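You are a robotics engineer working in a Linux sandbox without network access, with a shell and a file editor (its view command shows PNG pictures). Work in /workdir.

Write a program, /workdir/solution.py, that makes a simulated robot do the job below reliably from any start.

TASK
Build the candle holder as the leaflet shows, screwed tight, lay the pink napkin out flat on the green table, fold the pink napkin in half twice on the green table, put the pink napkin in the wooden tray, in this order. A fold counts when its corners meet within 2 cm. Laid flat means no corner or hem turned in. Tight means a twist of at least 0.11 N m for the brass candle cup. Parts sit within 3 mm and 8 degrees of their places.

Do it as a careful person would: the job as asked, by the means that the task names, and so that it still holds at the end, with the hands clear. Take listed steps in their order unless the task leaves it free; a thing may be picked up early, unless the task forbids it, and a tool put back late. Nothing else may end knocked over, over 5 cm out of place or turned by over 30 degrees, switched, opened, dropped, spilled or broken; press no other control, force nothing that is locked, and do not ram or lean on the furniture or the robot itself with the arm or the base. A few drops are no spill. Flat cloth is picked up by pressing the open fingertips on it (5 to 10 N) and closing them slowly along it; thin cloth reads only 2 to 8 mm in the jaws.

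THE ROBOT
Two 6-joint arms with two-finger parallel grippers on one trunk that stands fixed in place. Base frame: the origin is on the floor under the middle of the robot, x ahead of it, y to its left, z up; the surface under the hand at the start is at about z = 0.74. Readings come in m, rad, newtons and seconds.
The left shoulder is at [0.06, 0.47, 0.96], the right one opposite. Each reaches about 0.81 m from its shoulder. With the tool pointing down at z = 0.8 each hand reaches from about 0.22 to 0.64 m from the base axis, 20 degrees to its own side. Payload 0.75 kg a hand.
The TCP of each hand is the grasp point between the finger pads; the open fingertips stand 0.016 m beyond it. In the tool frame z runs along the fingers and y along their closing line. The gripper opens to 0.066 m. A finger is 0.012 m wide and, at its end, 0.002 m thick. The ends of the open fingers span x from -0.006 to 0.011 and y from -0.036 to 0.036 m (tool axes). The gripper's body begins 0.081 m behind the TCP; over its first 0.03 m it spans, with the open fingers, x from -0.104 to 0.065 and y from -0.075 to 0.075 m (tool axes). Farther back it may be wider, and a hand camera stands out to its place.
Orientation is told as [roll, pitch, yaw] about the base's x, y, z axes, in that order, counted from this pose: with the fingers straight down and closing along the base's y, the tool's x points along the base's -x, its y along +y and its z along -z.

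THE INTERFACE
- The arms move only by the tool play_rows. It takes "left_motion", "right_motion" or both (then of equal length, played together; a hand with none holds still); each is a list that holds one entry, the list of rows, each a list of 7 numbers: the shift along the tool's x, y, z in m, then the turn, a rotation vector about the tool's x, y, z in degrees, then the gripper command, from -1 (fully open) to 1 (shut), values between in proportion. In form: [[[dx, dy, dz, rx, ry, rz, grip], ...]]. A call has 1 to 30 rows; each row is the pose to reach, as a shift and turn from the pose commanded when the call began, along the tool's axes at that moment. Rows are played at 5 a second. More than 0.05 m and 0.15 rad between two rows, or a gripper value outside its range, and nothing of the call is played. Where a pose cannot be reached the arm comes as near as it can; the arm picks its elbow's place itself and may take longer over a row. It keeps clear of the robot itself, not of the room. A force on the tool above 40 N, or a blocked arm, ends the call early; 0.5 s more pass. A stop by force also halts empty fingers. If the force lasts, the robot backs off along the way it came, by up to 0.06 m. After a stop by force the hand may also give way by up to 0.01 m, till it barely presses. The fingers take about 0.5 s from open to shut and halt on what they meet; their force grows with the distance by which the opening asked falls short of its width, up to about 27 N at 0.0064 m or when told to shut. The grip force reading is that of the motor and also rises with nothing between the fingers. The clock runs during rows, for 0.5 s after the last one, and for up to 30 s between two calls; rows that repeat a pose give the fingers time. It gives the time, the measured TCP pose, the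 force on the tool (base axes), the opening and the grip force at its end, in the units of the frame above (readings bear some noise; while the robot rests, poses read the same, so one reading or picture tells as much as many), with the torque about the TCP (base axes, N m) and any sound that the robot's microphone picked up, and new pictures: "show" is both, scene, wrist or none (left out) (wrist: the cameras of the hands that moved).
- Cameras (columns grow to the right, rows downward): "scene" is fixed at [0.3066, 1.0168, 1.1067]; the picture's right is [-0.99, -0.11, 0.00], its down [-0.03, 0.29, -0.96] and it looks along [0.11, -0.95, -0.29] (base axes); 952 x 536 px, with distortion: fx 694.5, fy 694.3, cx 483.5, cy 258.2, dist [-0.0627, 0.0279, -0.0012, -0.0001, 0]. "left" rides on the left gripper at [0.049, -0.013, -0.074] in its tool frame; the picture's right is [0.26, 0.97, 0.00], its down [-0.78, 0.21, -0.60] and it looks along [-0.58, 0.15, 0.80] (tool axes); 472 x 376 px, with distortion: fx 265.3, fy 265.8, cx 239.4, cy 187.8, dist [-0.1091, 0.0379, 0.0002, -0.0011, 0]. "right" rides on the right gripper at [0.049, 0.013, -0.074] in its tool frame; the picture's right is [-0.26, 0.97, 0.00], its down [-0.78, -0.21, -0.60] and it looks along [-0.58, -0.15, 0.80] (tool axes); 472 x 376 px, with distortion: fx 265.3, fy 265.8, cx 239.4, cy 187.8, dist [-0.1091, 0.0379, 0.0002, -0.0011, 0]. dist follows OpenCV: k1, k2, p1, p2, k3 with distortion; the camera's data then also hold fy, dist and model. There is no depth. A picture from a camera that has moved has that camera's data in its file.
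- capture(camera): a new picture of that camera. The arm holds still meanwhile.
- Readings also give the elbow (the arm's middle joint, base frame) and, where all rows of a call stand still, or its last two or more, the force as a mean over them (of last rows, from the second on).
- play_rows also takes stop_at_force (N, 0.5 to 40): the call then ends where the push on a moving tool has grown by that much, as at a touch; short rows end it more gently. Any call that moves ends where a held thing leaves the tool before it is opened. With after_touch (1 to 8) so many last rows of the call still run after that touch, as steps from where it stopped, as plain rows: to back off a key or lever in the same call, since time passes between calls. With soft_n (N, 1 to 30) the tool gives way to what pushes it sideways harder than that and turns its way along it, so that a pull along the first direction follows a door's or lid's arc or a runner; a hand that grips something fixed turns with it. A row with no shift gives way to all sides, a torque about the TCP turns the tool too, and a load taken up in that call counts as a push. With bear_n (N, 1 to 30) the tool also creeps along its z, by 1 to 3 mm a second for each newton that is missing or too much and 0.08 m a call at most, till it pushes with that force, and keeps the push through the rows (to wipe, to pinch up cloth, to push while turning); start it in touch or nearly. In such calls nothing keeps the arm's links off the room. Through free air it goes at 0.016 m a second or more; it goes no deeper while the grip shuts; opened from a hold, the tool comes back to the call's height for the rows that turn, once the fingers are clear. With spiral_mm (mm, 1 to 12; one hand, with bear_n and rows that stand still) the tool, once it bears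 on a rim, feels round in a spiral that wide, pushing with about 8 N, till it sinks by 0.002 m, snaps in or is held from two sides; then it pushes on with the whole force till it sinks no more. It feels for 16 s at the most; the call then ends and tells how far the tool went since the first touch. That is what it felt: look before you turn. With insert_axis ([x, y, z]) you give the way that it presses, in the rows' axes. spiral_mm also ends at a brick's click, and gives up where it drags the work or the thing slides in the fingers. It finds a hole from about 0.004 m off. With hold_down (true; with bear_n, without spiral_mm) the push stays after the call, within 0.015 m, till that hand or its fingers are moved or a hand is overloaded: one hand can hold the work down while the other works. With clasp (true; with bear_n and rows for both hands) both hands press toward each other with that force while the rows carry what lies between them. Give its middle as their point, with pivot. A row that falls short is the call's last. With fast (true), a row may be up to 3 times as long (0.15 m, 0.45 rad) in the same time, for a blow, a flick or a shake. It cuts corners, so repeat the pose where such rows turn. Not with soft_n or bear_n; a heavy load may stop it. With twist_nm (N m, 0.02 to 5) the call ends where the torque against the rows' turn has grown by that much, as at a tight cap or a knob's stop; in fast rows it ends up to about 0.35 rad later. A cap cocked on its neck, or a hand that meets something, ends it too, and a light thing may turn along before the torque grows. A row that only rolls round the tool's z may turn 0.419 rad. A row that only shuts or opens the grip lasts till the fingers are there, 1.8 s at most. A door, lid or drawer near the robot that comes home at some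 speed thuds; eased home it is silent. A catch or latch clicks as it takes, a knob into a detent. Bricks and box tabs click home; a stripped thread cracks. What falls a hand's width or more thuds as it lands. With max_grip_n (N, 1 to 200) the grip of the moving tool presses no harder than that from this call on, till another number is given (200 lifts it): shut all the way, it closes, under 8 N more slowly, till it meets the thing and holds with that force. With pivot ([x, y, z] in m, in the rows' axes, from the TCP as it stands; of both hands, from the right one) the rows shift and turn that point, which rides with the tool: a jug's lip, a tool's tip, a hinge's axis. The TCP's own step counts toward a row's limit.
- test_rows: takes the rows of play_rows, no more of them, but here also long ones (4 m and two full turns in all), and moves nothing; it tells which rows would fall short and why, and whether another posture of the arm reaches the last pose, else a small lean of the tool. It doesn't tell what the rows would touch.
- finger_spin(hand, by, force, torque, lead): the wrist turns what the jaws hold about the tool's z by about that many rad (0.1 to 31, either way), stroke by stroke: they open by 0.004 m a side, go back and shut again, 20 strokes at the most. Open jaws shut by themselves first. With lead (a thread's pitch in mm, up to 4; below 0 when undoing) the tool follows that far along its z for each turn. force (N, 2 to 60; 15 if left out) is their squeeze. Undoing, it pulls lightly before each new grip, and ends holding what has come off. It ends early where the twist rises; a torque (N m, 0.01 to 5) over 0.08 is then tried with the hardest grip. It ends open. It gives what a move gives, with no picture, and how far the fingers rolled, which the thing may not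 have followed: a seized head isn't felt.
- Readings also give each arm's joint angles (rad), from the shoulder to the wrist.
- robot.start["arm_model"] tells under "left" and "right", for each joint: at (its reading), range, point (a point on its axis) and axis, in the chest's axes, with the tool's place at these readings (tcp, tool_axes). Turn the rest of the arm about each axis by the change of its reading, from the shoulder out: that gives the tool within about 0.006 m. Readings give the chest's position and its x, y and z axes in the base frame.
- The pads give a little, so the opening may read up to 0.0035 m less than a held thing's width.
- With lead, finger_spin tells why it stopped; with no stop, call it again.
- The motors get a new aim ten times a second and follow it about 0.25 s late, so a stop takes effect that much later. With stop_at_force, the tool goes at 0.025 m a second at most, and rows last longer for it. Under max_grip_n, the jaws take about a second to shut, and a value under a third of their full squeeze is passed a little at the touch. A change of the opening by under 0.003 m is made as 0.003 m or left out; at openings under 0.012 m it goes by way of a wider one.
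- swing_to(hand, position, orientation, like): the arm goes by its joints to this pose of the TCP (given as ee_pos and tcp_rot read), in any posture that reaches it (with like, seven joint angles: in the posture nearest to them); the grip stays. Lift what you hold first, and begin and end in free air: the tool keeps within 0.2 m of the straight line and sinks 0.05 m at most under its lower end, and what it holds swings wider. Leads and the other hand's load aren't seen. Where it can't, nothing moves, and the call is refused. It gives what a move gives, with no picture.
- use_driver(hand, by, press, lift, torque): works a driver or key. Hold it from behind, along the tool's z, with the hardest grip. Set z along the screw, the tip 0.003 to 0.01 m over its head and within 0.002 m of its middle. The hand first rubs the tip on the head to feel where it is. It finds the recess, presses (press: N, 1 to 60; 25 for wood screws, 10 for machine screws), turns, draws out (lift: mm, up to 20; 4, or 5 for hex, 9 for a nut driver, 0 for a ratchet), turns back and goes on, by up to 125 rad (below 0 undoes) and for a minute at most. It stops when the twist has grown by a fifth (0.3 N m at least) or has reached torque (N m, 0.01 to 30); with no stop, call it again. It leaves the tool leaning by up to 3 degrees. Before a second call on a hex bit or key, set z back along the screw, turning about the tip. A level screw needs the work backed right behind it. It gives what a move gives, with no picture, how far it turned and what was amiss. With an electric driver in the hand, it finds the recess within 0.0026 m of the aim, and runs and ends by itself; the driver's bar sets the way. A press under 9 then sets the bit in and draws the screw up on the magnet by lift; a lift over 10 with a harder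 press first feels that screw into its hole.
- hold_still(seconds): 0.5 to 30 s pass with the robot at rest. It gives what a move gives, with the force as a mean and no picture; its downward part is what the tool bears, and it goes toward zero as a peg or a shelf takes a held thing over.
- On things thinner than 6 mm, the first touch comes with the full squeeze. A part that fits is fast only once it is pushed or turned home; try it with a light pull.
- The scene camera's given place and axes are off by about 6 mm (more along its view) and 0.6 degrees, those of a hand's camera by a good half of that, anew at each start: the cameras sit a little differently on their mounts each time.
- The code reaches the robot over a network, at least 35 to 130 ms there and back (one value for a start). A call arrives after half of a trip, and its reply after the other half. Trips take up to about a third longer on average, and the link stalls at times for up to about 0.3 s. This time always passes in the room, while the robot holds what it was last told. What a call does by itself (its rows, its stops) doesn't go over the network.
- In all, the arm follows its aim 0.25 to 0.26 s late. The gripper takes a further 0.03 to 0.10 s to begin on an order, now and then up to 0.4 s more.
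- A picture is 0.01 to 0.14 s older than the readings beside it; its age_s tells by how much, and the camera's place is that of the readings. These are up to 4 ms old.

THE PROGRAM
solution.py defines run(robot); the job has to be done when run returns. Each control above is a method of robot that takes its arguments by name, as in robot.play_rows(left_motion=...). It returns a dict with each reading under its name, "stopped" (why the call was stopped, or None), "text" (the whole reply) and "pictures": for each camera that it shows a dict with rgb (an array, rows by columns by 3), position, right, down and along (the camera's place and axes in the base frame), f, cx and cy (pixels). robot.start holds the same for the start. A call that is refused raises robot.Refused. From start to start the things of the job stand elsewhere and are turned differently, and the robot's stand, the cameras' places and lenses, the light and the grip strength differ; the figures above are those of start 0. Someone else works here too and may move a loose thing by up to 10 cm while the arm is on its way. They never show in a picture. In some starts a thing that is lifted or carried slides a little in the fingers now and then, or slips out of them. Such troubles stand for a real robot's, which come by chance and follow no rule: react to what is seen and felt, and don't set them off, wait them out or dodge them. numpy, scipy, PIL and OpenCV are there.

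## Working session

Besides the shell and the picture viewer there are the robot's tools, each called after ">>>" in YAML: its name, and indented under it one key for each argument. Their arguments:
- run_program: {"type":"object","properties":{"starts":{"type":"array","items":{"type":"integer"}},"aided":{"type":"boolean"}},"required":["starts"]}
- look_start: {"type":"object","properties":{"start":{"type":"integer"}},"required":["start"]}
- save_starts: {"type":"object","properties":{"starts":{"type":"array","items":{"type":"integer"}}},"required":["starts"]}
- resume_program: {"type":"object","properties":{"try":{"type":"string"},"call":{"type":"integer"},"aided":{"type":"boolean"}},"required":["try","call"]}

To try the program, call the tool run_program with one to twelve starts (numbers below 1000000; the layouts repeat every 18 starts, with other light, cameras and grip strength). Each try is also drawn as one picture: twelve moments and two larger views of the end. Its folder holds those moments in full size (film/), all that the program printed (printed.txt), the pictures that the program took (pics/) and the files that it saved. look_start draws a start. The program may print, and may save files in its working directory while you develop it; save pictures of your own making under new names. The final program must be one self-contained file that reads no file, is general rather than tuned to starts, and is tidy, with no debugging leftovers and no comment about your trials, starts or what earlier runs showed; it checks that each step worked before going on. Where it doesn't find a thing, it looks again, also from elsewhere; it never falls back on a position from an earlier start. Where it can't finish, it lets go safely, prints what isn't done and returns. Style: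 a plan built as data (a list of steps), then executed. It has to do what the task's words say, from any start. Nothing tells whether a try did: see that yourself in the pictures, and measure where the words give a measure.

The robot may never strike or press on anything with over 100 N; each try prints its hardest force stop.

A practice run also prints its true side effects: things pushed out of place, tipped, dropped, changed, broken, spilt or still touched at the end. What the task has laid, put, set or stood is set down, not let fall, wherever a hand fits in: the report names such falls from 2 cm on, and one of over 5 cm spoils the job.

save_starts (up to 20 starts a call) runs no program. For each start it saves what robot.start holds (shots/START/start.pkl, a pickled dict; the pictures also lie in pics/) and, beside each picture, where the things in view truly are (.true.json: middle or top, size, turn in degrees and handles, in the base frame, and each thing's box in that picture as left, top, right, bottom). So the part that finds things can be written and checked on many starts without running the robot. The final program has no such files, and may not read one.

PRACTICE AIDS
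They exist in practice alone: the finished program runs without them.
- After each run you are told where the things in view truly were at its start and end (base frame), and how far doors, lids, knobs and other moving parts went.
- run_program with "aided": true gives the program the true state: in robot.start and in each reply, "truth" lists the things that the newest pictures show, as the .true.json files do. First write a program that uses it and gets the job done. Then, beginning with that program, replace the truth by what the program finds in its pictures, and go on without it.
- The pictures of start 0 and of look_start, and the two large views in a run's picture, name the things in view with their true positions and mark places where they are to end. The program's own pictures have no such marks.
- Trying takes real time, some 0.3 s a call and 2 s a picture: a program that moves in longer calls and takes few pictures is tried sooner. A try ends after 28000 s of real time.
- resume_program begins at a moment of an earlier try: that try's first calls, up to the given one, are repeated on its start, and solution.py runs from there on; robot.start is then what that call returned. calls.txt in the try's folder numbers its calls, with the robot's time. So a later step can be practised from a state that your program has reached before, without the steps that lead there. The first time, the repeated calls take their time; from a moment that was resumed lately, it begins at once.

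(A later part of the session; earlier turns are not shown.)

```bash
cd /workdir; cat src/10_geometry.py src/20_robot.py
```

```text
import dataclasses
import functools
import itertools
import math

import cv2
import numpy as np

TABLE_Z = 0.74          # height of the table top
TIP = 0.016             # the fingertips stand this far beyond the TCP
OPENING = 0.066         # widest gap of the fingers
DOWN = np.diag([-1.0, 1.0, -1.0])
UP = np.array([0.0, 0.0, 1.0])


class Failed(Exception):
    """A step could not be done."""


class Again(Failed):
    """A step went wrong in a way that another try may mend."""


class Undone(Again):
    """What an earlier step did no longer holds."""


# --------------------------------------------------------------------------------------------
# Geometry
# --------------------------------------------------------------------------------------------

def norm(v):
    return float(np.linalg.norm(v))


def unit(v):
    return np.asarray(v, float) / np.maximum(np.linalg.norm(v, axis=-1, keepdims=True), 1e-12)


def dot(a, b):
    return (a * b).sum(-1)


def turn(vector):
    """Rotation matrix of a rotation vector."""
    return cv2.Rodrigues(np.array(vector, float))[0]


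def turn_of(matrix):
    """Rotation vector of a rotation matrix."""
    skew = np.array([matrix[2, 1] - matrix[1, 2], matrix[0, 2] - matrix[2, 0], matrix[1, 0] - matrix[0, 1]]) / 2
    cosine = (np.trace(matrix) - 1) / 2
    if cosine < -0.99:
        return cv2.Rodrigues(np.array(matrix))[0].ravel()
    return unit(skew) * math.atan2(norm(skew), cosine)


def wrap(angle):
    return (angle + math.pi) % (2 * math.pi) - math.pi


def heading(v):
    return math.atan2(v[1], v[0])


def toward(angle):
    return np.array([math.cos(angle), math.sin(angle)])


def across(v):
    """The plane vector turned a quarter turn to the left."""
    return np.array([-v[1], v[0]])


def at(xy, height=0.0):
    """The point at this height over the table."""
    return np.array([xy[0], xy[1], TABLE_Z + height])


def attitude(yaw, lean=0.0):
    """Tool orientation: fingers down, closing across the heading yaw, their tips leaning out along it."""
    return turn(UP * yaw) @ turn([0, -lean, 0]) @ DOWN


def yaw_of(rot):
    return heading(rot[:2, 1]) - math.pi / 2


def between(a, b, share):
    """The pose a share of the way from pose a to pose b."""
    return a[0] + share * (b[0] - a[0]), turn(share * turn_of(b[1] @ a[1].T)) @ a[1]


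def fit_rectangle(points):
    """The smallest rectangle round plane points: its centre, the heading nearest to x of a side, and its sizes."""
    centre, sizes, degrees = cv2.minAreaRect((1000 * points).astype(np.float32))
    quarters = round(degrees / 90)
    return np.array(centre) / 1000, math.radians(degrees - 90 * quarters), np.roll(sizes, quarters) / 1000


class Box:
    """A box, or an array of like boxes: the middle, the axes as columns, and the half sizes along them."""

    def __init__(self, middle, axes, half):
        self.middle, self.axes, self.half = np.array(middle, float), np.array(axes, float), np.array(half, float)

    def gap(self, other):
        """The widest slab that fits between the two boxes; below zero where they overlap."""
        own, others = np.broadcast_arrays(self.axes, other.axes)
        a, b = np.swapaxes(own, -1, -2), np.swapaxes(others, -1, -2)
        mixed = np.cross(a[..., None, :], b[..., None, :, :]).reshape(*a.shape[:-2], 9, 3)
        normals = np.concatenate([a, b, mixed], -2)
        lengths = np.linalg.norm(normals, axis=-1)
        gaps = (np.abs(normals @ (other.middle - self.middle)[..., None])[..., 0]
                - np.abs(normals @ own) @ self.half - np.abs(normals @ others) @ other.half)
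        return np.where(lengths > 1e-3, gaps / np.maximum(lengths, 1e-3), -1).max(-1)


def slab(centre, angle, half, height):
    """A box that stands on the table, with these half sizes along and across a heading."""
    return Box(at(centre, height / 2), turn(UP * angle), (*half, height / 2))


def hand_box(pose):
    """The gripper's body and wrist, with the TCP at this pose or these poses."""
    return Box(pose[0] + pose[1] @ [-0.0195, 0, -0.135], pose[1], [0.0845, 0.075, 0.06])


STAND = Box((-0.1, 0, 0.81), np.eye(3), (0.28, 0.7, 0.03))     # the slab that carries the arms
TABLE = Box((0.6, 0, TABLE_Z - 0.1), np.eye(3), (1.0, 1.0, 0.1))


def raised(pose, height):
    return pose[0] + UP * height, pose[1]


def tipped(tip, rot):
    """The pose that has the fingertips over tip, with their lower edge at its height."""
    return tip - rot @ [0.003, 0, TIP] + 0.005 * np.abs(rot[..., 2, :1]) * UP, rot


def cheapest(cost, pos, rot, complaint):
    """The pose of least cost."""
    best = np.argmin(cost)
    if not np.isfinite(cost[best]):
        raise Failed(complaint)
    return pos[best], rot[best]


# --------------------------------------------------------------------------------------------
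# Arms and cameras
# --------------------------------------------------------------------------------------------

class Arm:
    """One arm: its kinematics, the errors of its readings, and its last state."""

    JOINTS = [0, 1, 3, 4, 5, 6]
    UPPER_ARM = 0.306
    FOREARM = 0.3
    HAND = 0.2          # from the wrist to the TCP
    REACH = 0.588       # from the shoulder to the wrist, a little short of a stretched elbow
    LOWEST = 0.06       # the elbow stays this far over the shoulder, short of that joint's stop
    SAG = np.array([0, 0.04, 0.023, 0.035, 0.05, 0])                    # rad a joint gives per metre of the hand's lever
    GIVE = np.array([0.007, 0.0038, 0.0029, 0.012, 0.012, 0])           # rad a joint gives per N m
    STICK = np.array([0.0042, 0.0098, 0.0078, 0.001, 0.001, 0.003])     # rad a joint trails its command, for friction

    def __init__(self, name, start):
        model = start["arm_model"][name]
        self.name = name
        self.side = 1 if name == "left" else -1
        self.base = np.array(start["chest position"])
        self.axes = np.array([unit(model["axis"][j]) for j in self.JOINTS])
        self.points = np.array(model["point"])[self.JOINTS]
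        self.zero = np.array(model["at"])[self.JOINTS]
        self.limits = np.array(model["range"])[self.JOINTS]
        self.tcp = np.array(model["tcp"])
        left, _, right = np.linalg.svd(np.array(model["tool_axes"]).T)
        self.tool = left @ right
        self.shoulder = self.base + self.points[1]
        self.offsets = np.zeros(6)      # true joint angles less their readings
        self.mount = np.zeros(6)        # the camera's shift on its mount and its turn about the fingertips
        self.table = np.zeros(3)        # the table's colour in the camera
        self.lead = np.zeros(6)         # how far each joint's command is ahead of it
        self.load = np.zeros(6)         # and how much farther, to press the tool down
        self.aim = np.zeros(6)          # the joint angles that the last row was meant to reach
        self.read(start)
        self.grip = grip_for(self.width)
        self.resync()

    def chain(self, q):
        """Joint axes, points on them, and the tool's position and orientation at these angles."""
        rot, pos, axes, points = np.eye(3), self.base, [], []
        for axis, point, angle in zip(self.axes, self.points, q - self.zero):
            axes.append(rot @ axis)
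            points.append(rot @ point + pos)
            rot = rot @ turn(axis * angle)
            pos = points[-1] - rot @ point
        return np.array(axes), np.array(points), rot @ self.tcp + pos, rot @ self.tool

    def solve(self, pos, rot, q):
        """Joint angles near q that put the tool at this pose, or as near to it as they get."""
        for _ in range(40):
            axes, points, now_pos, now_rot = self.chain(q)
            miss = np.r_[pos - now_pos, turn_of(rot @ now_rot.T)]
            if np.abs(miss).max() < 2e-6:
                break
            jacobian = np.c_[np.cross(axes, now_pos - points), axes].T
            step = np.linalg.solve(jacobian.T @ jacobian + 1e-5 * np.eye(6), jacobian.T @ miss)
            q = q + step * min(1.0, 0.3 / max(np.abs(step).max(), 1e-9))
            q[2] = max(q[2], self.limits[2, 0] + 0.1)
        return q

    def read(self, reply):
        roll, pitch, yaw = reply[self.name + "_tcp_rot"]
        rot = turn([0, 0, yaw]) @ turn([0, pitch, 0]) @ turn([roll, 0, 0]) @ DOWN
        self.reading = (np.array(reply[self.name + "_ee_pos"]), rot)
        self.q = self.solve(*self.reading, np.array(reply[self.name + "_joint angles"])[self.JOINTS])
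        self.width = reply[self.name + "_width"]
        self.force = np.array(reply.get(self.name + "_mean force", reply[self.name + "_force"]))
        self.torque = np.array(reply[self.name + "_torque"])

    def sag(self, q):
        axes, points, tcp, tool = self.chain(q)
        return self.SAG * np.cross(axes, tcp - 0.09 * tool[:, 2] - points)[:, 2]

    def resync(self):
        """Reckon the commanded orientation, along whose axes rows are told, from the reading."""
        self.commanded = self.chain(self.q + self.sag(self.q))[3]

    def slacken(self):
        """Take it that the command lies where the arm has come to rest."""
        self.lead, self.load = np.zeros(6), np.zeros(6)

    @property
    def pose(self):
        """Where the tool truly is."""
        return self.chain(self.q + self.offsets)[2:]

    @property
    def pos(self):
        return self.pose[0]

    @property
    def rot(self):
        return self.pose[1]

    @property
    def tip(self):
        pos, rot = self.pose
        return pos + TIP * rot[:, 2]

    def forearm(self, wrist):
        """The elbow's axis and the forearm's direction, with the wrist at this place or these places."""
        line = wrist - self.shoulder
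        far = np.linalg.norm(line, axis=-1, keepdims=True)
        hinge = unit(np.cross(UP, line))
        bend = np.arccos(np.clip((self.FOREARM ** 2 + far ** 2 - self.UPPER_ARM ** 2) / (2 * self.FOREARM * far), -1, 1))
        return hinge, (np.cos(bend) * line + np.sin(bend) * np.cross(hinge, line)) / far

    def wrist(self, pos, rot):
        """The wrist's place, the forearm's roll and the wrist's pitch and roll, for a pose or for poses."""
        closing, pointing = rot[..., 1], rot[..., 2]
        place = pos - self.HAND * pointing
        hinge, forearm = self.forearm(place)
        axis = np.cross(forearm, pointing)
        angles = [np.arctan2(dot(np.cross(hinge, axis), forearm), dot(hinge, axis)),
                  np.arctan2(np.linalg.norm(axis, axis=-1), dot(forearm, pointing)),
                  np.arctan2(dot(np.cross(axis, closing), pointing), dot(axis, closing))]
        return np.concatenate([place, np.stack(angles, -1)], -1)

    def pose_of(self, wrist):
        """The pose that belongs to a wrist's place and angles."""
        hinge, forearm = self.forearm(wrist[:3])
        axis = turn(forearm * wrist[3]) @ hinge
        pointing = turn(axis * wrist[4]) @ forearm
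        closing = turn(pointing * wrist[5]) @ axis
        return wrist[:3] + self.HAND * pointing, np.stack([np.cross(closing, pointing), closing, pointing], 1)

    def glide(self, a, b, share):
        """The pose a share of the way from a to b, with the wrist on a straight line and its joints turning evenly."""
        return self.pose_of((1 - share) * self.wrist(*a) + share * self.wrist(*b))

    def reaches(self, pos, rot):
        """Whether a pose is in reach and clear of the stand, with the wrist not straight and no joint near a stop."""
        wrist = self.wrist(pos, rot)
        far = np.linalg.norm(wrist[..., :3] - self.shoulder, axis=-1)
        elbow = wrist[..., :3] - self.FOREARM * self.forearm(wrist[..., :3])[1] - self.shoulder
        clear = ((pos[..., 0] > 0.225) | (pos[..., 2] > 0.9)) & (hand_box((pos, rot)).gap(STAND) > 0)
        return (clear & (far > 0.22) & (far < self.REACH) & (elbow[..., 2] > self.LOWEST) & (np.abs(wrist[..., 3]) < 1.45)
                & (wrist[..., 4] > 0.3) & (wrist[..., 4] < 2.0) & (np.abs(wrist[..., 5]) < 2.9))

    def follows(self, *path):
        """Whether every pose along these straight legs is in reach, with no wrist roll past its stop."""
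        poses = [between(a, b, share) for a, b in zip(path, path[1:]) for share in np.linspace(0, 1, 7)]
        return (all(self.reaches(*pose) for pose in poses)
                and np.abs(np.diff([self.wrist(*pose)[5] for pose in poses])).max() < 2)

    def bearing(self, xy):
        return heading(np.asarray(xy)[:2] - self.shoulder[:2])

    def leaning(self, tip, yaw, most=0.8):
        """The most upright pose that puts the fingertips at tip with this yaw, or None."""
        for lean in np.arange(0, most + 0.001, 0.025):
            rot = attitude(yaw, lean)
            if self.reaches(tip - TIP * rot[:, 2], rot):
                return tip - TIP * rot[:, 2], rot
        return None

    def reaching(self, tip, rot, most=1.25):
        """The pose with the fingertips at tip that is tilted least from rot, outward, to be in reach; or None."""
        hinge = np.r_[-across(toward(self.bearing(tip))), 0]
        for tilt in np.arange(0, most + 0.001, 0.025):
            tilted = turn(hinge * tilt) @ rot
            if self.reaches(tip - TIP * tilted[:, 2], tilted):
                return tip - TIP * tilted[:, 2], tilted
        return None

    def rows(self, poses, grips, presses):
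        """The rows that lead through these true poses with these downward forces.

        Each joint is led by what its friction holds back and by what it gives under the force. Rows count
        from the last command, which the readings give away only while the tool presses on nothing.
        """
        q, lead, rows = self.aim if self.load.any() else self.q, self.lead, []
        start = self.chain(q + self.sag(q) + lead + self.load)[2:]
        if not self.load.any() and norm(turn_of(self.commanded @ start[1].T)) > 0.06:
            self.resync()
        turned_at = q + self.load
        for pose, grip, press in zip(poses, grips, presses):
            q = self.solve(*pose, q + self.offsets) - self.offsets
            axes, points, tcp, tool = self.chain(q)
            self.load = -press * self.GIVE * np.cross(axes, tcp + TIP * tool[:, 2] - points)[:, 2]
            moves = np.abs(q + self.load - turned_at) > 0.0012
            lead = np.where(moves, self.STICK * np.sign(q + self.load - turned_at), lead)
            turned_at = np.where(moves, q + self.load, turned_at)
            pos, rot = self.chain(q + self.sag(q) + lead + self.load)[2:]
            shift = self.commanded.T @ (pos - start[0])
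            swing = self.commanded.T @ turn_of(rot @ start[1].T)
            rows.append([*shift, *np.degrees(swing), grip])
        self.aim, self.lead = q, lead
        return rows


def halved(rows):
    """The arms' rows, with more put in wherever a step would be too long."""
    table = np.array(list(rows.values()))
    while True:
        steps = np.diff(table[..., :6], axis=1, prepend=0)
        long = ((np.linalg.norm(steps[..., :3], axis=2) > 0.049) | (np.linalg.norm(steps[..., 3:], axis=2) > 8.4)).any(0)
        if not long.any():
            return dict(zip(rows, table))
        middles = table - np.pad(steps, ((0, 0), (0, 0), (0, 1))) / 2
        table = np.insert(table, np.flatnonzero(long), middles[:, long], axis=1)


def grip_for(width):
    """The gripper command for this gap."""
    return float(np.clip(1 - 2 * width / OPENING, -1, 1))


class View:
    """A picture with its camera. The place of a hand's camera follows that arm's calibration."""

    def __init__(self, picture, arm=None):
        self.rgb = np.ascontiguousarray(picture["rgb"])
        self.size = np.array(self.rgb.shape[1::-1])
        self.matrix = np.array([[picture["f"], 0, picture["cx"]],
                                [0, picture.get("fy", picture["f"]), picture["cy"]], [0, 0, 1.0]])
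        self.dist = np.array(picture.get("dist", np.zeros(5)), float)
        left, _, right = np.linalg.svd(np.stack([picture[k] for k in ("right", "down", "along")], 1))
        self.told = (np.array(picture["position"], float), left @ right)
        self.arm = arm
        if arm:
            self.joints = arm.chain(arm.q)
            self.width = arm.width
        self.place()

    def free(self):
        """The pixels that the fingers leave free."""
        return ~finger_mask(self, 4)

    def tint(self):
        """The log colours, less those of the table."""
        return log_colour(self.rgb) - self.arm.table

    def placed(self, offsets, mount):
        """The camera's pose, given these errors of the joints and of its mount."""
        axes, points, tcp, tool = self.joints
        tip, twist = tcp + TIP * tool[:, 2], turn(tool @ mount[3:])
        pos, rot = tip + twist @ (self.told[0] - tip) + tool @ mount[:3], twist @ self.told[1]
        for j in range(5, -1, -1):
            swing = turn(axes[j] * offsets[j])
            pos, rot = points[j] + swing @ (pos - points[j]), swing @ rot
        return pos, rot

    def place(self):
        arm = self.arm
        self.pos, self.rot = self.placed(arm.offsets, arm.mount) if arm else self.told

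    def project(self, points):
        """Pixels of base-frame points; far outside the picture for what the camera cannot see."""
        local = (np.asarray(points, float) - self.pos) @ self.rot
        flat = local[..., :2] / np.maximum(local[..., 2:], 1e-6)
        x, y = flat[..., 0], flat[..., 1]
        r2 = np.minimum(x * x + y * y, 4.0)
        k1, k2, p1, p2, k3 = self.dist
        gain = 1 + r2 * (k1 + r2 * (k2 + r2 * k3))
        u = x * gain + 2 * p1 * x * y + p2 * (r2 + 2 * x * x)
        v = y * gain + p1 * (r2 + 2 * y * y) + 2 * p2 * x * y
        pixels = np.stack([u, v], -1) * np.diag(self.matrix)[:2] + self.matrix[:2, 2]
        return np.where(r2[..., None] < 4.0, pixels, -1e4)

    def local_rays(self, pixels):
        pixels = np.asarray(pixels, float)
        flat = cv2.undistortPoints(pixels.reshape(-1, 1, 2), self.matrix, self.dist)[:, 0]
        rays = np.c_[flat, np.ones(len(flat))]
        return (rays / np.linalg.norm(rays, axis=1, keepdims=True)).reshape(*pixels.shape[:-1], 3)

    def rays(self, pixels):
        return self.local_rays(pixels) @ self.rot.T

    def ground(self, pixels, height=0.0):
        """Where the rays of these pixels meet the level at this height over the table."""
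        rays = self.rays(pixels)
        return self.pos + rays * ((TABLE_Z + height - self.pos[2]) / np.minimum(rays[..., 2:], -1e-3))

    def sample(self, image, points):
        """Values of an image of this view at the pixels of a 2-D array of points."""
        pixels = self.project(points).astype(np.float32)
        return cv2.remap(image, pixels[..., 0], pixels[..., 1], cv2.INTER_LINEAR)


class Body:
    """The robot's two arms, moved in true base-frame poses."""

    def __init__(self, robot):
        self.robot = robot
        self.left, self.right = self.arms = [Arm(name, robot.start) for name in ("left", "right")]
        self.reply = robot.start

    def take(self, reply):
        self.reply = reply
        for arm in self.arms:
            arm.read(reply)
        return reply

    def view(self, arm=None):
        """A new picture from an arm's camera, or from the scene camera."""
        name = arm.name if arm else "scene"
        return View(self.robot.capture(camera=name)["pictures"][name], arm)

    def play(self, rows, **options):
        """Play rows, given for each arm; tells why the call was stopped, or None."""
        motions = {arm.name + "_motion": [np.array(own, float).tolist()] for arm, own in rows.items()}
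        try:
            stopped = self.take(self.robot.play_rows(**motions, **options))["stopped"]
        except self.robot.Refused as refusal:
            for arm in rows:
                arm.slacken()
            raise Again(f"the robot refuses a move: {refusal}")
        for arm, own in rows.items():
            swing = np.radians(own[-1][3:6])
            arm.grip = own[-1][6]
            arm.commanded = arm.commanded @ turn(swing)
            if stopped:
                arm.slacken()
                if norm(swing) > 0.02:
                    arm.resync()
        return stopped

    def follow(self, poses, grip=None, press=0.0, **options):
        """Move arms together through their poses, one a row. Grip and press are numbers, or lists by row."""
        total = len(next(iter(poses.values())))
        size = math.ceil(total / math.ceil(total / 20))
        for first in range(0, total, size):
            part = slice(first, first + size)
            rows = {arm: arm.rows(own[part], np.resize(arm.grip if grip is None else grip, total)[part],
                                  np.resize(press, total)[part]) for arm, own in poses.items()}
            stopped = self.play(halved(rows), **options)
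            if stopped:
                return stopped
            for arm, own in poses.items():
                if not arm.load.any():
                    arm.lead = np.clip(arm.aim + arm.lead - arm.q, -arm.STICK, arm.STICK)
                goal = own[part][-1]
                if norm(goal[0] - arm.pos) > 0.03 or norm(turn_of(goal[1] @ arm.rot.T)) > 0.2:
                    arm.slacken()
                    stopped = "the arm falls short"
                    say("W SHORT", arm.name, goal[0], arm.pos)
            if stopped:
                return stopped
        return None

    def move(self, paths, speed=0.2, rest=0, **options):
        """Move arms together along straight legs through their lists of poses, equal in number."""
        poses = {arm: [] for arm in paths}
        last = {arm: arm.pose for arm in paths}
        for leg in zip(*paths.values()):
            goal = dict(zip(paths, leg))
            count = max(max(norm(goal[arm][0] - last[arm][0]) * 5 / speed,
                            norm(turn_of(goal[arm][1] @ last[arm][1].T)) / 0.11) for arm in paths)
            count = max(1, math.ceil(count))
            for arm in paths:
                poses[arm] += [between(last[arm], goal[arm], (k + 1) / count) for k in range(count)]
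            last = goal
        return self.follow({arm: own + own[-1:] * rest for arm, own in poses.items()}, **options)

    def travel(self, goals, speed=0.25, **options):
        """Move arms through free air to their poses, however far their wrists have to turn."""
        starts = {arm: arm.pose for arm in goals}
        shares = np.linspace(0, 1, 9)
        paths = {arm: [arm.glide(starts[arm], goals[arm], share) for share in shares] for arm in goals}
        step = max(max(norm(b[0] - a[0]) * 5 / speed, norm(turn_of(b[1] @ a[1].T)) / 0.135)
                   for path in paths.values() for a, b in zip(path, path[1:]))
        count = max(1, math.ceil(8 * step))
        return self.follow({arm: [arm.glide(starts[arm], goals[arm], (k + 1) / count) for k in range(count)]
                            for arm in goals}, **options)

    def go(self, arm, *path, **options):
        return self.move({arm: path}, **options)

    def still(self, arms, grips, **options):
        """Rows that only work the fingers."""
        return self.play({arm: [[0, 0, 0, 0, 0, 0, grip] for grip in grips] for arm in arms}, **options)

    def roll(self, arm, angle, step=0.4, grip=None, **options):
        """Turn only the last joint, by this much a row."""
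        count = math.ceil(abs(angle) / step)
        arm.aim = arm.aim - np.r_[np.zeros(5), angle]
        grip = arm.grip if grip is None else grip
        return self.play({arm: [[0, 0, 0, 0, 0, math.degrees(angle) * (k + 1) / count, grip] for k in range(count)]}, **options)

    def settle(self, goals, within=0.001, tries=4):
        """Bring arms to their poses against the friction of their joints."""
        for _ in range(tries):
            off = {arm: [pose] for arm, pose in goals.items()
                   if norm(pose[0] - arm.pos) > within or norm(turn_of(pose[1] @ arm.rot.T)) > 12 * within}
            if not off:
                return True
            self.move(off, speed=0.1)
        return False
```

```bash
cd /workdir; cat src/25_planning.py src/40_seeing.py; cat dev/devtools.py; cat dev/g12.py; cat v/lay.txt
```

```text
# --------------------------------------------------------------------------------------------
# Planning how the hands hold cloth
# --------------------------------------------------------------------------------------------

LEANS = np.arange(-1.2, 1.21, 0.1)
LEANED = np.array([attitude(0, lean) for lean in LEANS])


class Station:
    """A place for the fingertips, with their closing line level along a heading or tilted toward it.

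    The hand is free to lean about that line, and to tilt by up to slack more or less.
    """

    def __init__(self, tip, closing, tilt=0.0, slack=0.0):
        self.tip, self.closing, self.tilt, self.slack = np.array(tip, float), closing, tilt, slack

    def choices(self, arm, flip, obstacles):
        """For each lean, the cost, position and orientation of an arm's best pose, with its hand this way round."""
        tilts = np.arange(-self.slack, self.slack + 0.01, 0.15)
        tilts -= tilts[np.abs(tilts).argmin()]
        hinge = np.r_[-across(toward(self.closing)), 0]
        leaned = turn(UP * (self.closing + flip * math.pi / 2)) @ LEANED
        rot = np.array([turn(hinge * (self.tilt + tilt)) for tilt in tilts])[:, None] @ leaned
        pos = tipped(self.tip, rot)[0]
        good = arm.reaches(pos, rot)
        for box in obstacles:
            good[good] = hand_box((pos[good], rot[good])).gap(box) > 0.005
        cost = np.where(good, np.add.outer(1.5 * tilts ** 2, LEANS ** 2) + 0.03 * arm.wrist(pos, rot)[..., 5] ** 2, np.inf)
        best = cost.argmin(0), np.arange(len(LEANS))
        return cost[best], pos[best], rot[best]


def joint_cost(choices):
    """The cost of the arms' choices taken together, by their leans; infinite where the hands would meet."""
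    cost = functools.reduce(np.add.outer, [own[0] for own in choices]).copy()
    if len(choices) == 2:
        picks = np.nonzero(np.isfinite(cost))
        first, second = (hand_box((pos[pick], rot[pick])) for (_, pos, rot), pick in zip(choices, picks))
        cost[picks] += np.where(first.gap(second) > 0.02, 0, np.inf)
    return cost


def plan_hands(stations, obstacles, stiffness):
    """Poses for a list of {arm: Station}: their cost and a list of {arm: pose}, or infinity and None.

    The stiffness weighs how a hand's lean changes from one station to the next.
    """
    arms, best = list(stations[0]), (math.inf, None)
    choices = functools.cache(lambda k, arm, flip: stations[k][arm].choices(arm, flip, obstacles))
    change = stiffness * np.subtract.outer(LEANS, LEANS) ** 2
    for flips in itertools.product((1, -1), repeat=len(arms)):
        totals, reached = [], 0.0
        while len(totals) < len(stations) and np.isfinite(reached).any():
            reached = reached + joint_cost([choices(len(totals), *key) for key in zip(arms, flips)])
            totals.append(reached)
            for _ in arms:
                reached = (reached[..., None] + change).min(-2).T
        if not totals[-1].min() / len(stations) < best[0]:
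            continue
        poses, ahead = [], 0.0
        for k in reversed(range(len(stations))):
            picks = np.unravel_index((totals[k] + ahead).argmin(), totals[k].shape)
            ahead = functools.reduce(np.add.outer, [change[pick] for pick in picks])
            poses.insert(0, {arm: tuple(own[pick] for own in choices(k, arm, flip)[1:]) for arm, flip, pick in zip(arms, flips, picks)})
        if np.abs(np.diff([[arm.wrist(*own[arm])[5] for arm in arms] for own in poses], axis=0)).max(initial=0) < 2:
            best = totals[-1].min() / len(stations), poses
    return best


def in_line(arms, middle, line, span, height, closing, tilt=0.0, slack=0.0):
    """Stations for both hands, a span apart on a line that runs from the right hand to the left."""
    return {arm: Station(at(middle + line * arm.side * span / 2, height), closing, tilt, slack) for arm in arms}


def legs(poses):
    """A list of {arm: pose} as {arm: list of poses}."""
    return {arm: [own[arm] for own in poses] for arm in poses[0]}


# --------------------------------------------------------------------------------------------
# Seeing: colours, and the table top from above
# --------------------------------------------------------------------------------------------

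def log_colour(rgb):
    """Red over green, blue over green and brightness, as logarithms."""
    logs = np.log(cv2.GaussianBlur(rgb.astype(np.float32), (0, 0), 0.6) + 4)
    return np.stack([logs[..., 0] - logs[..., 1], logs[..., 2] - logs[..., 1], logs.mean(2)], -1)


def table_colour(views):
    """The log colour of the green table, as the camera of these views renders it."""
    modes = []
    for view in views:
        colours = log_colour(view.rgb)[view.free]
        colours = colours[(colours[:, :2].sum(1) < -0.04) & (colours[:, 2] > np.percentile(colours[:, 2], 30))]
        if len(colours) > 5000:
            counts, reds, blues = np.histogram2d(colours[:, 0], colours[:, 1], 100, [[-0.5, 0.5]] * 2)
            i, j = np.unravel_index(cv2.GaussianBlur(counts, (0, 0), 1.5).argmax(), counts.shape)
            near = np.linalg.norm(colours[:, :2] - [reds[i] + 0.005, blues[j] + 0.005], axis=1) < 0.04
            modes.append(np.median(colours[near], 0))
    if not modes:
        raise Failed("the green table is not in view")
    return np.median(modes, 0).astype(np.float32)


def near_colour(tint, first, last, within):
    """Which pixels lie within this distance of the stretch of hues from first to last."""
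    line = np.subtract(last, first)
    share = np.clip((tint[..., :2] - first) @ line / max(line @ line, 1e-9), 0, 1)
    return np.linalg.norm(tint[..., :2] - first - share[..., None] * line, axis=-1) < within


def is_table(tint):
    return near_colour(tint, (0, 0), (0.02, 0), 0.07) & (tint[..., 2] > -0.9)


def is_pink(tint):
    return near_colour(tint, (0.38, 0.16), (0.5, 0.19), 0.065)


def is_cloth(tint):
    return near_colour(tint, (0.15, 0.07), (0.52, 0.19), 0.075) & (tint[..., 0] > 0.095) & (tint[..., 2] > -1.2)


def disc(radius):
    return cv2.getStructuringElement(cv2.MORPH_ELLIPSE, (2 * radius + 1,) * 2)


def grown(mask, radius):
    """The mask grown by this many pixels, or shrunk if they are below zero."""
    return (cv2.dilate if radius > 0 else cv2.erode)(mask.astype(np.uint8), disc(abs(radius))) > 0


class Map:
    """A square of a level over the table as seen from above; rows run along x and columns along y."""

    def __init__(self, views, centre, half, height=0.001, step=0.001):
        self.step, self.origin = step, np.asarray(centre)[:2] - half
        count = round(2 * half / step)
        self.xy = self.origin + step * np.stack(np.mgrid[:count, :count], -1)
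        points = np.dstack([self.xy, np.full((count, count), TABLE_Z + height)])
        self.tints = np.array([view.sample(view.tint, points) for view in views])
        self.seen = np.array([view.sample(view.free.astype(np.float32), points) > 0.99 for view in views])
        sharpness = np.array([(view.pos[2] - TABLE_Z) / np.linalg.norm(points - view.pos, axis=-1) ** 3 for view in views])
        self.best = (sharpness * self.seen).argmax(0)
        self.tint = np.take_along_axis(self.tints, self.best[None, ..., None], 0)[0]
        self.known = self.seen.any(0)

    def anywhere(self, test):
        """The pixels that pass a colour test in at least one view."""
        return np.any([test(tint) & seen for tint, seen in zip(self.tints, self.seen)], 0)

    def read(self, image, xy):
        """Values of an image of this map at an array of places."""
        pixels = (np.asarray(xy) - self.origin)[..., ::-1] / self.step
        values = pick(np.asarray(image, np.float32), pixels.reshape(1, -1, 2))
        return values.reshape(pixels.shape[:-1] + np.shape(image)[2:])

    def outline(self, mask):
        """The places along the rim of the mask's largest patch, counterclockwise, one step apart."""
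        contours = cv2.findContours(mask.astype(np.uint8), cv2.RETR_EXTERNAL, cv2.CHAIN_APPROX_NONE)[0]
        rim = self.origin + self.step * max(contours, key=cv2.contourArea)[:, 0, ::-1]
        if cv2.contourArea(rim.astype(np.float32), True) < 0:
            rim = rim[::-1]
        rim = sum(np.roll(rim, k, 0) for k in range(-2, 3)) / 5
        rim = np.r_[rim, rim[:1]]
        way = np.r_[0, np.cumsum(np.linalg.norm(np.diff(rim, axis=0), axis=1))]
        return np.stack([np.interp(np.arange(0, way[-1], self.step), way, rim[:, k]) for k in (0, 1)], 1)


# ---- development only ----
import pickle, time, os, sys
np.set_printoptions(precision=4, suppress=True, linewidth=170)
_LOG=open('dev.txt','w') if os.path.exists('.link') else sys.stdout
def say(*a):
    print(*a,file=_LOG,flush=True)
class Recorder:
    def __init__(s,robot):
        s._r=robot; s.start=robot.start; s.Refused=robot.Refused; s.n=0; s.truth={}; s._t(robot.start)
        s.f=open('log.pkl','wb'); pickle.dump(('start',{},robot.start),s.f); s.t0=time.time(); s.time=robot.start.get('t',0)
    def _t(s,r):
        for t in r.get('truth') or []:
            if 'centre' in t: s.truth[t['name']]=t
    def __getattr__(s,name):
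        def call(**kw):
            r=getattr(s._r,name)(**kw); s.n+=1; s._t(r); s.time=r.get('t',s.time)
            r2=dict(r)
            if r.get('pictures'):
                r2['pictures']={c:{**p,'rgb':cv2.imencode('.png',p['rgb'])[1]} for c,p in r['pictures'].items()}
            pickle.dump((name,kw,r2),s.f); s.f.flush()
            if name!='capture':
                hs=[h for h in('left','right') if h+'_motion' in kw or kw.get('hand')==h]
                say(f"  [{s.n}] t={s.time:.1f} rt={time.time()-s.t0:.0f} {name}",{k:v for k,v in kw.items() if 'motion' not in k} or '',*[f"{h[0]}:{len(kw.get(h+'_motion',[[]])[0])} {r[h+'_ee_pos']} F{r[h+'_force']} Tz{r[h+'_torque'][2]} w{r[h+'_width']}" for h in hs if h+'_ee_pos' in r],(r.get('stopped') or '')[:150],*[l for l in r['text'].split('\n') if ':' not in l[:32] and not l.startswith(('stopped','left joints','right joints'))],*[l for l in r['text'].split('\n') if l.startswith('sound')])
            else: say(f"  [{s.n}] capture {kw['camera']}")
            return r
        return call
def read_log(path):
    out=[]
    with open(path+'/log.pkl','rb') as f:
        while True:
            try: x=pickle.load(f)
            except Exception: break
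            if isinstance(x,list): return x
            for p in (x[2].get('pictures') or {}).values():
                if p['rgb'].ndim<3: p['rgb']=cv2.imdecode(p['rgb'],1)
            out.append(x)
    return out
class Replay:
    def __init__(s,start): s.start=start
def logged_views(path):
    L=read_log(path); body=Body(Replay(L[0][2])); V=[]
    for n,(name,kw,r) in enumerate(L):
        if 'left_ee_pos' in r: body.take(r)
        for c,p in (r.get('pictures') or {}).items():
            v=View(p,{'left':body.left,'right':body.right}.get(c)); v.n=n; v.cam=c; v.raw=p; v.truth={t['name']:t for t in r.get('truth') or [] if 'centre' in t}; V.append(v)
    return L,body,V
def dev_key(robot):
    return os.path.basename(os.getcwd()).split('_start')[1].split('_')[0]
def dev_cal(robot, body):
    """calibrate, or load the calibration when resumed"""
    f=f'/workdir/dev/cal/{dev_key(robot)}.pkl'
    if robot.start['t']>0.5 or (os.path.exists(f) and globals().get('SKIP_CAL')):
        for a,c in zip(body.arms,pickle.load(open(f,'rb'))): a.offsets,a.mount,_,a.table=c
        return
    views,spots,share,unsure=calibrate(body); say('cal',len(spots),share,np.degrees(unsure))
    for a in body.arms: say(np.degrees(a.offsets),a.mount)
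    pickle.dump([(a.offsets,a.mount,0,a.table) for a in body.arms],open(f,'wb'))
def load_cal(body,key,V=()):
    for a,c in zip(body.arms,pickle.load(open(f'/workdir/dev/cal/{key}.pkl','rb'))): a.offsets,a.mount,_,a.table=c
    for v in V: v.place()
def map_image(top):
    t=top.tint; g=t[...,2]-(t[...,0]+t[...,1])/3
    im=np.clip(np.exp(np.dstack([g+t[...,1]-0.1,g,g+t[...,0]-0.1]))*150,0,255).astype(np.uint8)*top.known[...,None].astype(np.uint8)
    return np.ascontiguousarray(im[::-1,::-1])
def map_px(top,xy):
    p=(np.asarray(xy)[...,:2]-top.origin)/top.step; n=len(top.xy)
    return np.round(np.stack([n-1-p[...,1],n-1-p[...,0]],-1)).astype(np.int32)
def draw_napkin(nap,truth=None,marks=()):
    top=nap.map; im=map_image(top); P=lambda xy:tuple(int(x) for x in map_px(top,xy))
    cv2.polylines(im,[map_px(top,nap.rim)],True,(255,120,0),1)
    for c in nap.corners:
        for d in (c.first,c.second): cv2.line(im,P(c.xy),P(c.xy+0.02*d),(0,0,0),1)
        cv2.putText(im,f'{c.score:.2f}',P(c.xy-0.02*unit(c.first+c.second)+[0,0.012]),0,0.4,(0,0,160),1)
    if truth:
        for k,c in enumerate(truth['own_corners']): cv2.circle(im,P(c),2,(0,255,255),-1); cv2.putText(im,str(k),P(c),0,0.4,(0,255,255),1)
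    for m in marks: cv2.circle(im,P(m),3,(0,200,0),-1)
    return im
TRUE_NAMES={'birch foot':'birch foot','leaf collar':'teal leaf collar','berry ring':'red berry ring','drip dish':'brass drip dish','candle cup':'brass candle cup','candle':'short red candle'}
def true_of(body,part):
    t=body.robot.truth.get(TRUE_NAMES[part.name])
    return np.array(t['centre'])-[0,0,TABLE_Z+part.height/2] if t else np.zeros(3)
def dev_survey(run):
    """views and spots of an earlier try's look round"""
    L,b,V=logged_views('/workdir/runs/'+run); load_cal(b,run.split('start')[1],V)
    vs=[v for v in V if v.arm and 0<v.n<28]
    return vs,adjust(vs,find_tracks(vs),b.arms)[0]
def dev_steps(b,steps):
    try:
        for f in steps:
            for k in range(6):
                try:
                    if k: b.recover()
                    f(); break
                except Again as e: say('W AGAIN',e)
            else: raise Failed('tries')
    except Failed as e: say('W FAILED',e); print('failed',e)
def dev_corners(body):
    if not body.robot.truth: return ''
    body.view(); return [[round(x*1000) for x in (c[0],c[1],c[2]-TABLE_Z)] for c in body.robot.truth['pink napkin']['own_corners']]
def dev_look(f):
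    n=f.napkin; r=f.body.robot; t=r.truth.get('pink napkin')
    cv2.imwrite(f'nap{r.n:03d}.png',draw_napkin(n,t,n.quad))
    say('LOOK',r.n,'rt',round(time.time()-r.t0),'area',round(n.area/SIDE**2,3),(n.sides*1000).round(),(n.diagonals*1000).round(),(n.sizes*1000).round(),(n.missing*1000).round(),n.whole,*([t['lies_open'],t['top_z'],[[round(x*1000) for x in (c[0],c[1],c[2]-TABLE_Z)] for c in t['own_corners']]] if t else []))
    if time.time()-r.t0>r.__dict__.get('limit',1e9): raise Late()
def dev_variant(body): return VARIANTS.get(int(dev_key(body.robot)),0)
VARIANTS={}
def dev_save(robot,room,b,f):
    d=dict(places={p.name:v for p,v in room.places.items()},built=[p.name for p in room.built],leaflet=room.leaflet and (room.leaflet.middle,room.leaflet.axes,room.leaflet.half),tray=room.tray,edge=room.edge,space=room.space,level=b.level,site=f.site,hem=f.hem,centre=f.napkin.centre)
    pickle.dump(d,open(f'state{robot.n:03d}.pkl','wb'))
def dev_restore(body,path):
    d=pickle.load(open('/workdir/runs/'+path,'rb')); P={p.name:p for p in PARTS}
    room=Room.__new__(Room); room.places={P[n]:v for n,v in d['places'].items()}; room.built=[P[n] for n in d['built']]; room.leaflet=d['leaflet'] and Box(*d['leaflet'])
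    room.tray,room.edge,room.space=d['tray'],d['edge'],d['space']; room.map=Map.__new__(Map); room.map.step=0.004; room.map.xy=np.array([-0.1,-0.55])+0.004*np.stack(np.mgrid[:300,:300],-1)
    b=Builder(body,room); b.level=d['level']; f=Folder.__new__(Folder); f.body,f.room,f.site,f.hem=body,room,d['site'],d['hem']; f.napkin=Napkin.__new__(Napkin); f.napkin.centre=d['centre']
    return room,b,f
def dev_execute(robot,room,b,f,plan,limit=1e9):
    def wrap_(step,act=None):
        act=step.action
        def go():
            dev_save(robot,room,b,f); act()
        step.action=go
    for s in plan: wrap_(s)
    robot.limit=limit
    try: left=execute(plan)
    except Late: left=['late']
    say('W LEFT',left); print('left:',left[:1],'rt',round(time.time()-robot.t0))
class Late(Exception): pass
"""offline planning over all layouts"""
import sys,re,time; sys.path.insert(0,'/workdir/dev')
exec(open('/workdir/dev/lib.py').read())
LEAF={1:((0.688,0.459),(0.709,0.021)),2:((0.655,0.47),(0.685,0.038)),4:((0.635,0.443),(0.699,0.024)),6:((0.522,0.27),(0.638,-0.137)),8:((0.687,0.378),(0.691,-0.069)),12:((0.6755,0.525),(0.67,0.095)),0:((0.666,0.397),(0.627,-0.034)),3:((0.694,0.409),(0.691,-0.015)),10:((0.758,0.416),(0.788,-0.023)),16:((0.723,0.348),(0.727,-0.083)),17:((0.614,0.456),(0.612,0.025)),11:((0.638,0.396),(0.686,-0.032)),7:((0.63,0.42),(0.71,0.0)),13:((0.69,0.52),(0.66,0.11)),14:((0.685,0.48),(0.685,0.06))}
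L=read_log('runs/006_start1'); body=Body(Replay(L[0][2]))
class N: pass
def fake(k):
    l=open('v/lay.txt').read().split('\n')[k]; front,ty,tx,tyy,ta=[float(x) for x in re.findall(r'-?\d+\.\d+',l)[:5]]
    r=Room.__new__(Room); r.tray=(np.array([tx-0.005,tyy]),math.radians(ta+90)); r.built=list(PARTS); r.places={p:np.array([max(0.36,front+0.09),ty+0.38]) for p in PARTS}
    a,b=map(np.array,LEAF.get(k,((front+0.41,ty+0.42),(front+0.41,ty)))); s=np.r_[unit(a-b),0]; n=np.r_[-across(s),0]; up=n*0.5+UP*0.866
    r.leaflet=Box(at((a+b)/2)+up*0.15,np.stack([s,up,np.cross(s,up)],1),(0.215,0.17,0.005))
    r.edge=np.array([[front-0.008,ty-0.5],[0.95,ty-0.5],[0.95,ty+0.5],[front-0.008,ty+0.5]],np.float32)[:,None]
    f=Folder.__new__(Folder); f.body=body; f.room=r; return f
def shape(f,c,a,hx,hy):
    n=Napkin.__new__(Napkin); n.quad=c+np.array([(-1,1),(-1,-1),(1,-1),(1,1)])*(hx,hy)@turn(UP*a)[:2,:2].T; n.area=4*hx*hy; n.middle,n.angle,n.sizes=fit_rectangle(n.quad); n.centre=c
    n.rim=np.concatenate([np.linspace(p,q,int(norm(p-q)*1000),endpoint=False) for p,q in zip(n.quad,np.roll(n.quad,-1,0))]); n.corners=[]; n.map=N(); n.map.step=0.001
    f.napkin=n; return n
out=[]
def say(*a):
    if a[0] in('W fold','W site'): out.append(a)
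    if a[0] in('W carry kind',): print('carry',a[1:],end=' ')
class Stop(Exception): pass
def sway(o): return [round(float(np.abs(np.diff(l)).sum()),1) for l in o[4]]
for k in map(int,sys.argv[1:]) if len(sys.argv)>1 else range(18):
    f=fake(k); t=time.time(); print(k,end=' ')
    try:
        f.choose_site(); c,a=f.site; print('site',c.round(2),round(a,2),end=' | ')
        shape(f,c,a,0.16,0.16)
        f.fold=f.drag=lambda *a:None; f.look=lambda:shape(f,*out[-1][2],0.08,0.16); f.fold_once(); s1=out[-1][2]; print('f1',s1[0].round(2),round(s1[1],2),sway(out[-1]),round(time.time()-t),end=' | ')
        dev_variant=lambda b:0; f.raise_ridge()
        def stop(*a): raise Stop()
        f.pinch=stop
        for v in (0,1):
          try:
            dev_variant=lambda b:v; shape(f,*s1,0.083,0.146)
            f.look=lambda:shape(f,*out[-1][2],0.08,0.08); f.fold_again(); print('f2',out[-1][2][0].round(2),round(out[-1][2][1],2),sway(out[-1]),end=' ')
            f.put_in_tray()
          except Stop: pass
          except Failed as e: print('FAILED',str(e)[4:20],end=' ')
        print(round(time.time()-t))
    except Failed as e: print('FAILED',e,round(time.time()-t))
0 front 0.225 ty -0.050 tray [0.403, -0.402] -85.0 nap [0.392, -0.111] foot(0.34,0.11) collar(0.31,0.32) ring(0.57,0.22) dish(0.55,0.34) candle(0.52,0.13) cup(0.46,0.31)
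1 front 0.275 ty 0.000 tray [0.477, -0.329] -88.0 nap [0.471, -0.018] foot(0.54,0.14) collar(0.35,0.39) ring(0.49,0.28) dish(0.63,0.40) candle(0.41,0.24) cup(0.47,0.42)
2 front 0.225 ty 0.050 tray [0.39, -0.316] -90.0 nap [0.437, 0.021] foot(0.49,0.38) collar(0.33,0.38) ring(0.50,0.16) dish(0.33,0.21) candle(0.58,0.41) cup(0.55,0.52)
3 front 0.275 ty -0.050 tray [0.429, -0.394] -101.0 nap [0.46, -0.018] foot(0.59,0.34) collar(0.45,0.23) ring(0.57,0.09) dish(0.45,0.10) candle(0.45,0.39) cup(0.46,0.33)
4 front 0.225 ty 0.050 tray [0.514, -0.271] -104.0 nap [0.377, 0.057] foot(0.45,0.24) collar(0.33,0.47) ring(0.46,0.46) dish(0.31,0.24) candle(0.47,0.38) cup(0.54,0.20)
5 front 0.275 ty 0.050 tray [0.567, -0.311] -89.0 nap [0.407, 0.047] foot(0.62,0.28) collar(0.50,0.44) ring(0.62,0.47) dish(0.52,0.17) candle(0.35,0.16) cup(0.32,0.27)
6 front 0.175 ty -0.050 tray [0.431, -0.39] -91.0 nap [0.427, -0.026] foot(0.39,0.25) collar(0.25,0.28) ring(0.47,0.06) dish(0.33,0.10) candle(0.48,0.17) cup(0.44,0.39)
7 front 0.275 ty 0.050 tray [0.449, -0.289] -95.0 nap [0.501, 0.007] foot(0.46,0.23) collar(0.39,0.47) ring(0.58,0.17) dish(0.33,0.19) candle(0.63,0.49) cup(0.42,0.37)
8 front 0.225 ty -0.100 tray [0.446, -0.436] -89.0 nap [0.396, -0.125] foot(0.46,0.06) collar(0.31,0.30) ring(0.56,0.30) dish(0.45,0.27) candle(0.33,0.07) cup(0.35,0.18)
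9 front 0.275 ty -0.050 tray [0.56, -0.402] -88.0 nap [0.5, -0.087] foot(0.48,0.28) collar(0.33,0.34) ring(0.48,0.39) dish(0.39,0.07) candle(0.56,0.08) cup(0.60,0.23)
10 front 0.325 ty -0.050 tray [0.567, -0.385] -102.0 nap [0.468, -0.088] foot(0.57,0.32) collar(0.43,0.38) ring(0.44,0.10) dish(0.53,0.15) candle(0.57,0.40) cup(0.70,0.29)
11 front 0.225 ty 0.000 tray [0.422, -0.355] -86.0 nap [0.395, 0.024] foot(0.44,0.36) collar(0.30,0.37) ring(0.38,0.21) dish(0.56,0.25) candle(0.30,0.46) cup(0.57,0.15)
12 front 0.225 ty 0.100 tray [0.467, -0.23] -76.0 nap [0.43, 0.069] foot(0.39,0.40) collar(0.59,0.42) ring(0.55,0.16) dish(0.47,0.51) candle(0.30,0.40) cup(0.48,0.44)
13 front 0.225 ty 0.100 tray [0.528, -0.218] -97.0 nap [0.385, 0.081] foot(0.53,0.53) collar(0.36,0.51) ring(0.47,0.33) dish(0.37,0.30) candle(0.57,0.21) cup(0.60,0.32)
14 front 0.275 ty 0.050 tray [0.51, -0.269] -86.0 nap [0.505, 0.067] foot(0.43,0.34) collar(0.40,0.50) ring(0.58,0.36) dish(0.40,0.23) candle(0.45,0.15) cup(0.33,0.16)
15 front 0.275 ty 0.050 tray [0.515, -0.295] -88.0 nap [0.522, 0.051] foot(0.54,0.26) collar(0.51,0.47) ring(0.63,0.43) dish(0.43,0.21) candle(0.42,0.31) cup(0.66,0.23)
16 front 0.275 ty -0.050 tray [0.411, -0.364] -94.0 nap [0.468, -0.038] foot(0.48,0.17) collar(0.33,0.22) ring(0.61,0.28) dish(0.66,0.12) candle(0.44,0.37) cup(0.42,0.28)
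17 front 0.175 ty 0.000 tray [0.395, -0.352] -88.0 nap [0.349, 0.013] foot(0.33,0.29) collar(0.49,0.33) ring(0.29,0.41) dish(0.23,0.15) candle(0.41,0.17) cup(0.47,0.11)
```

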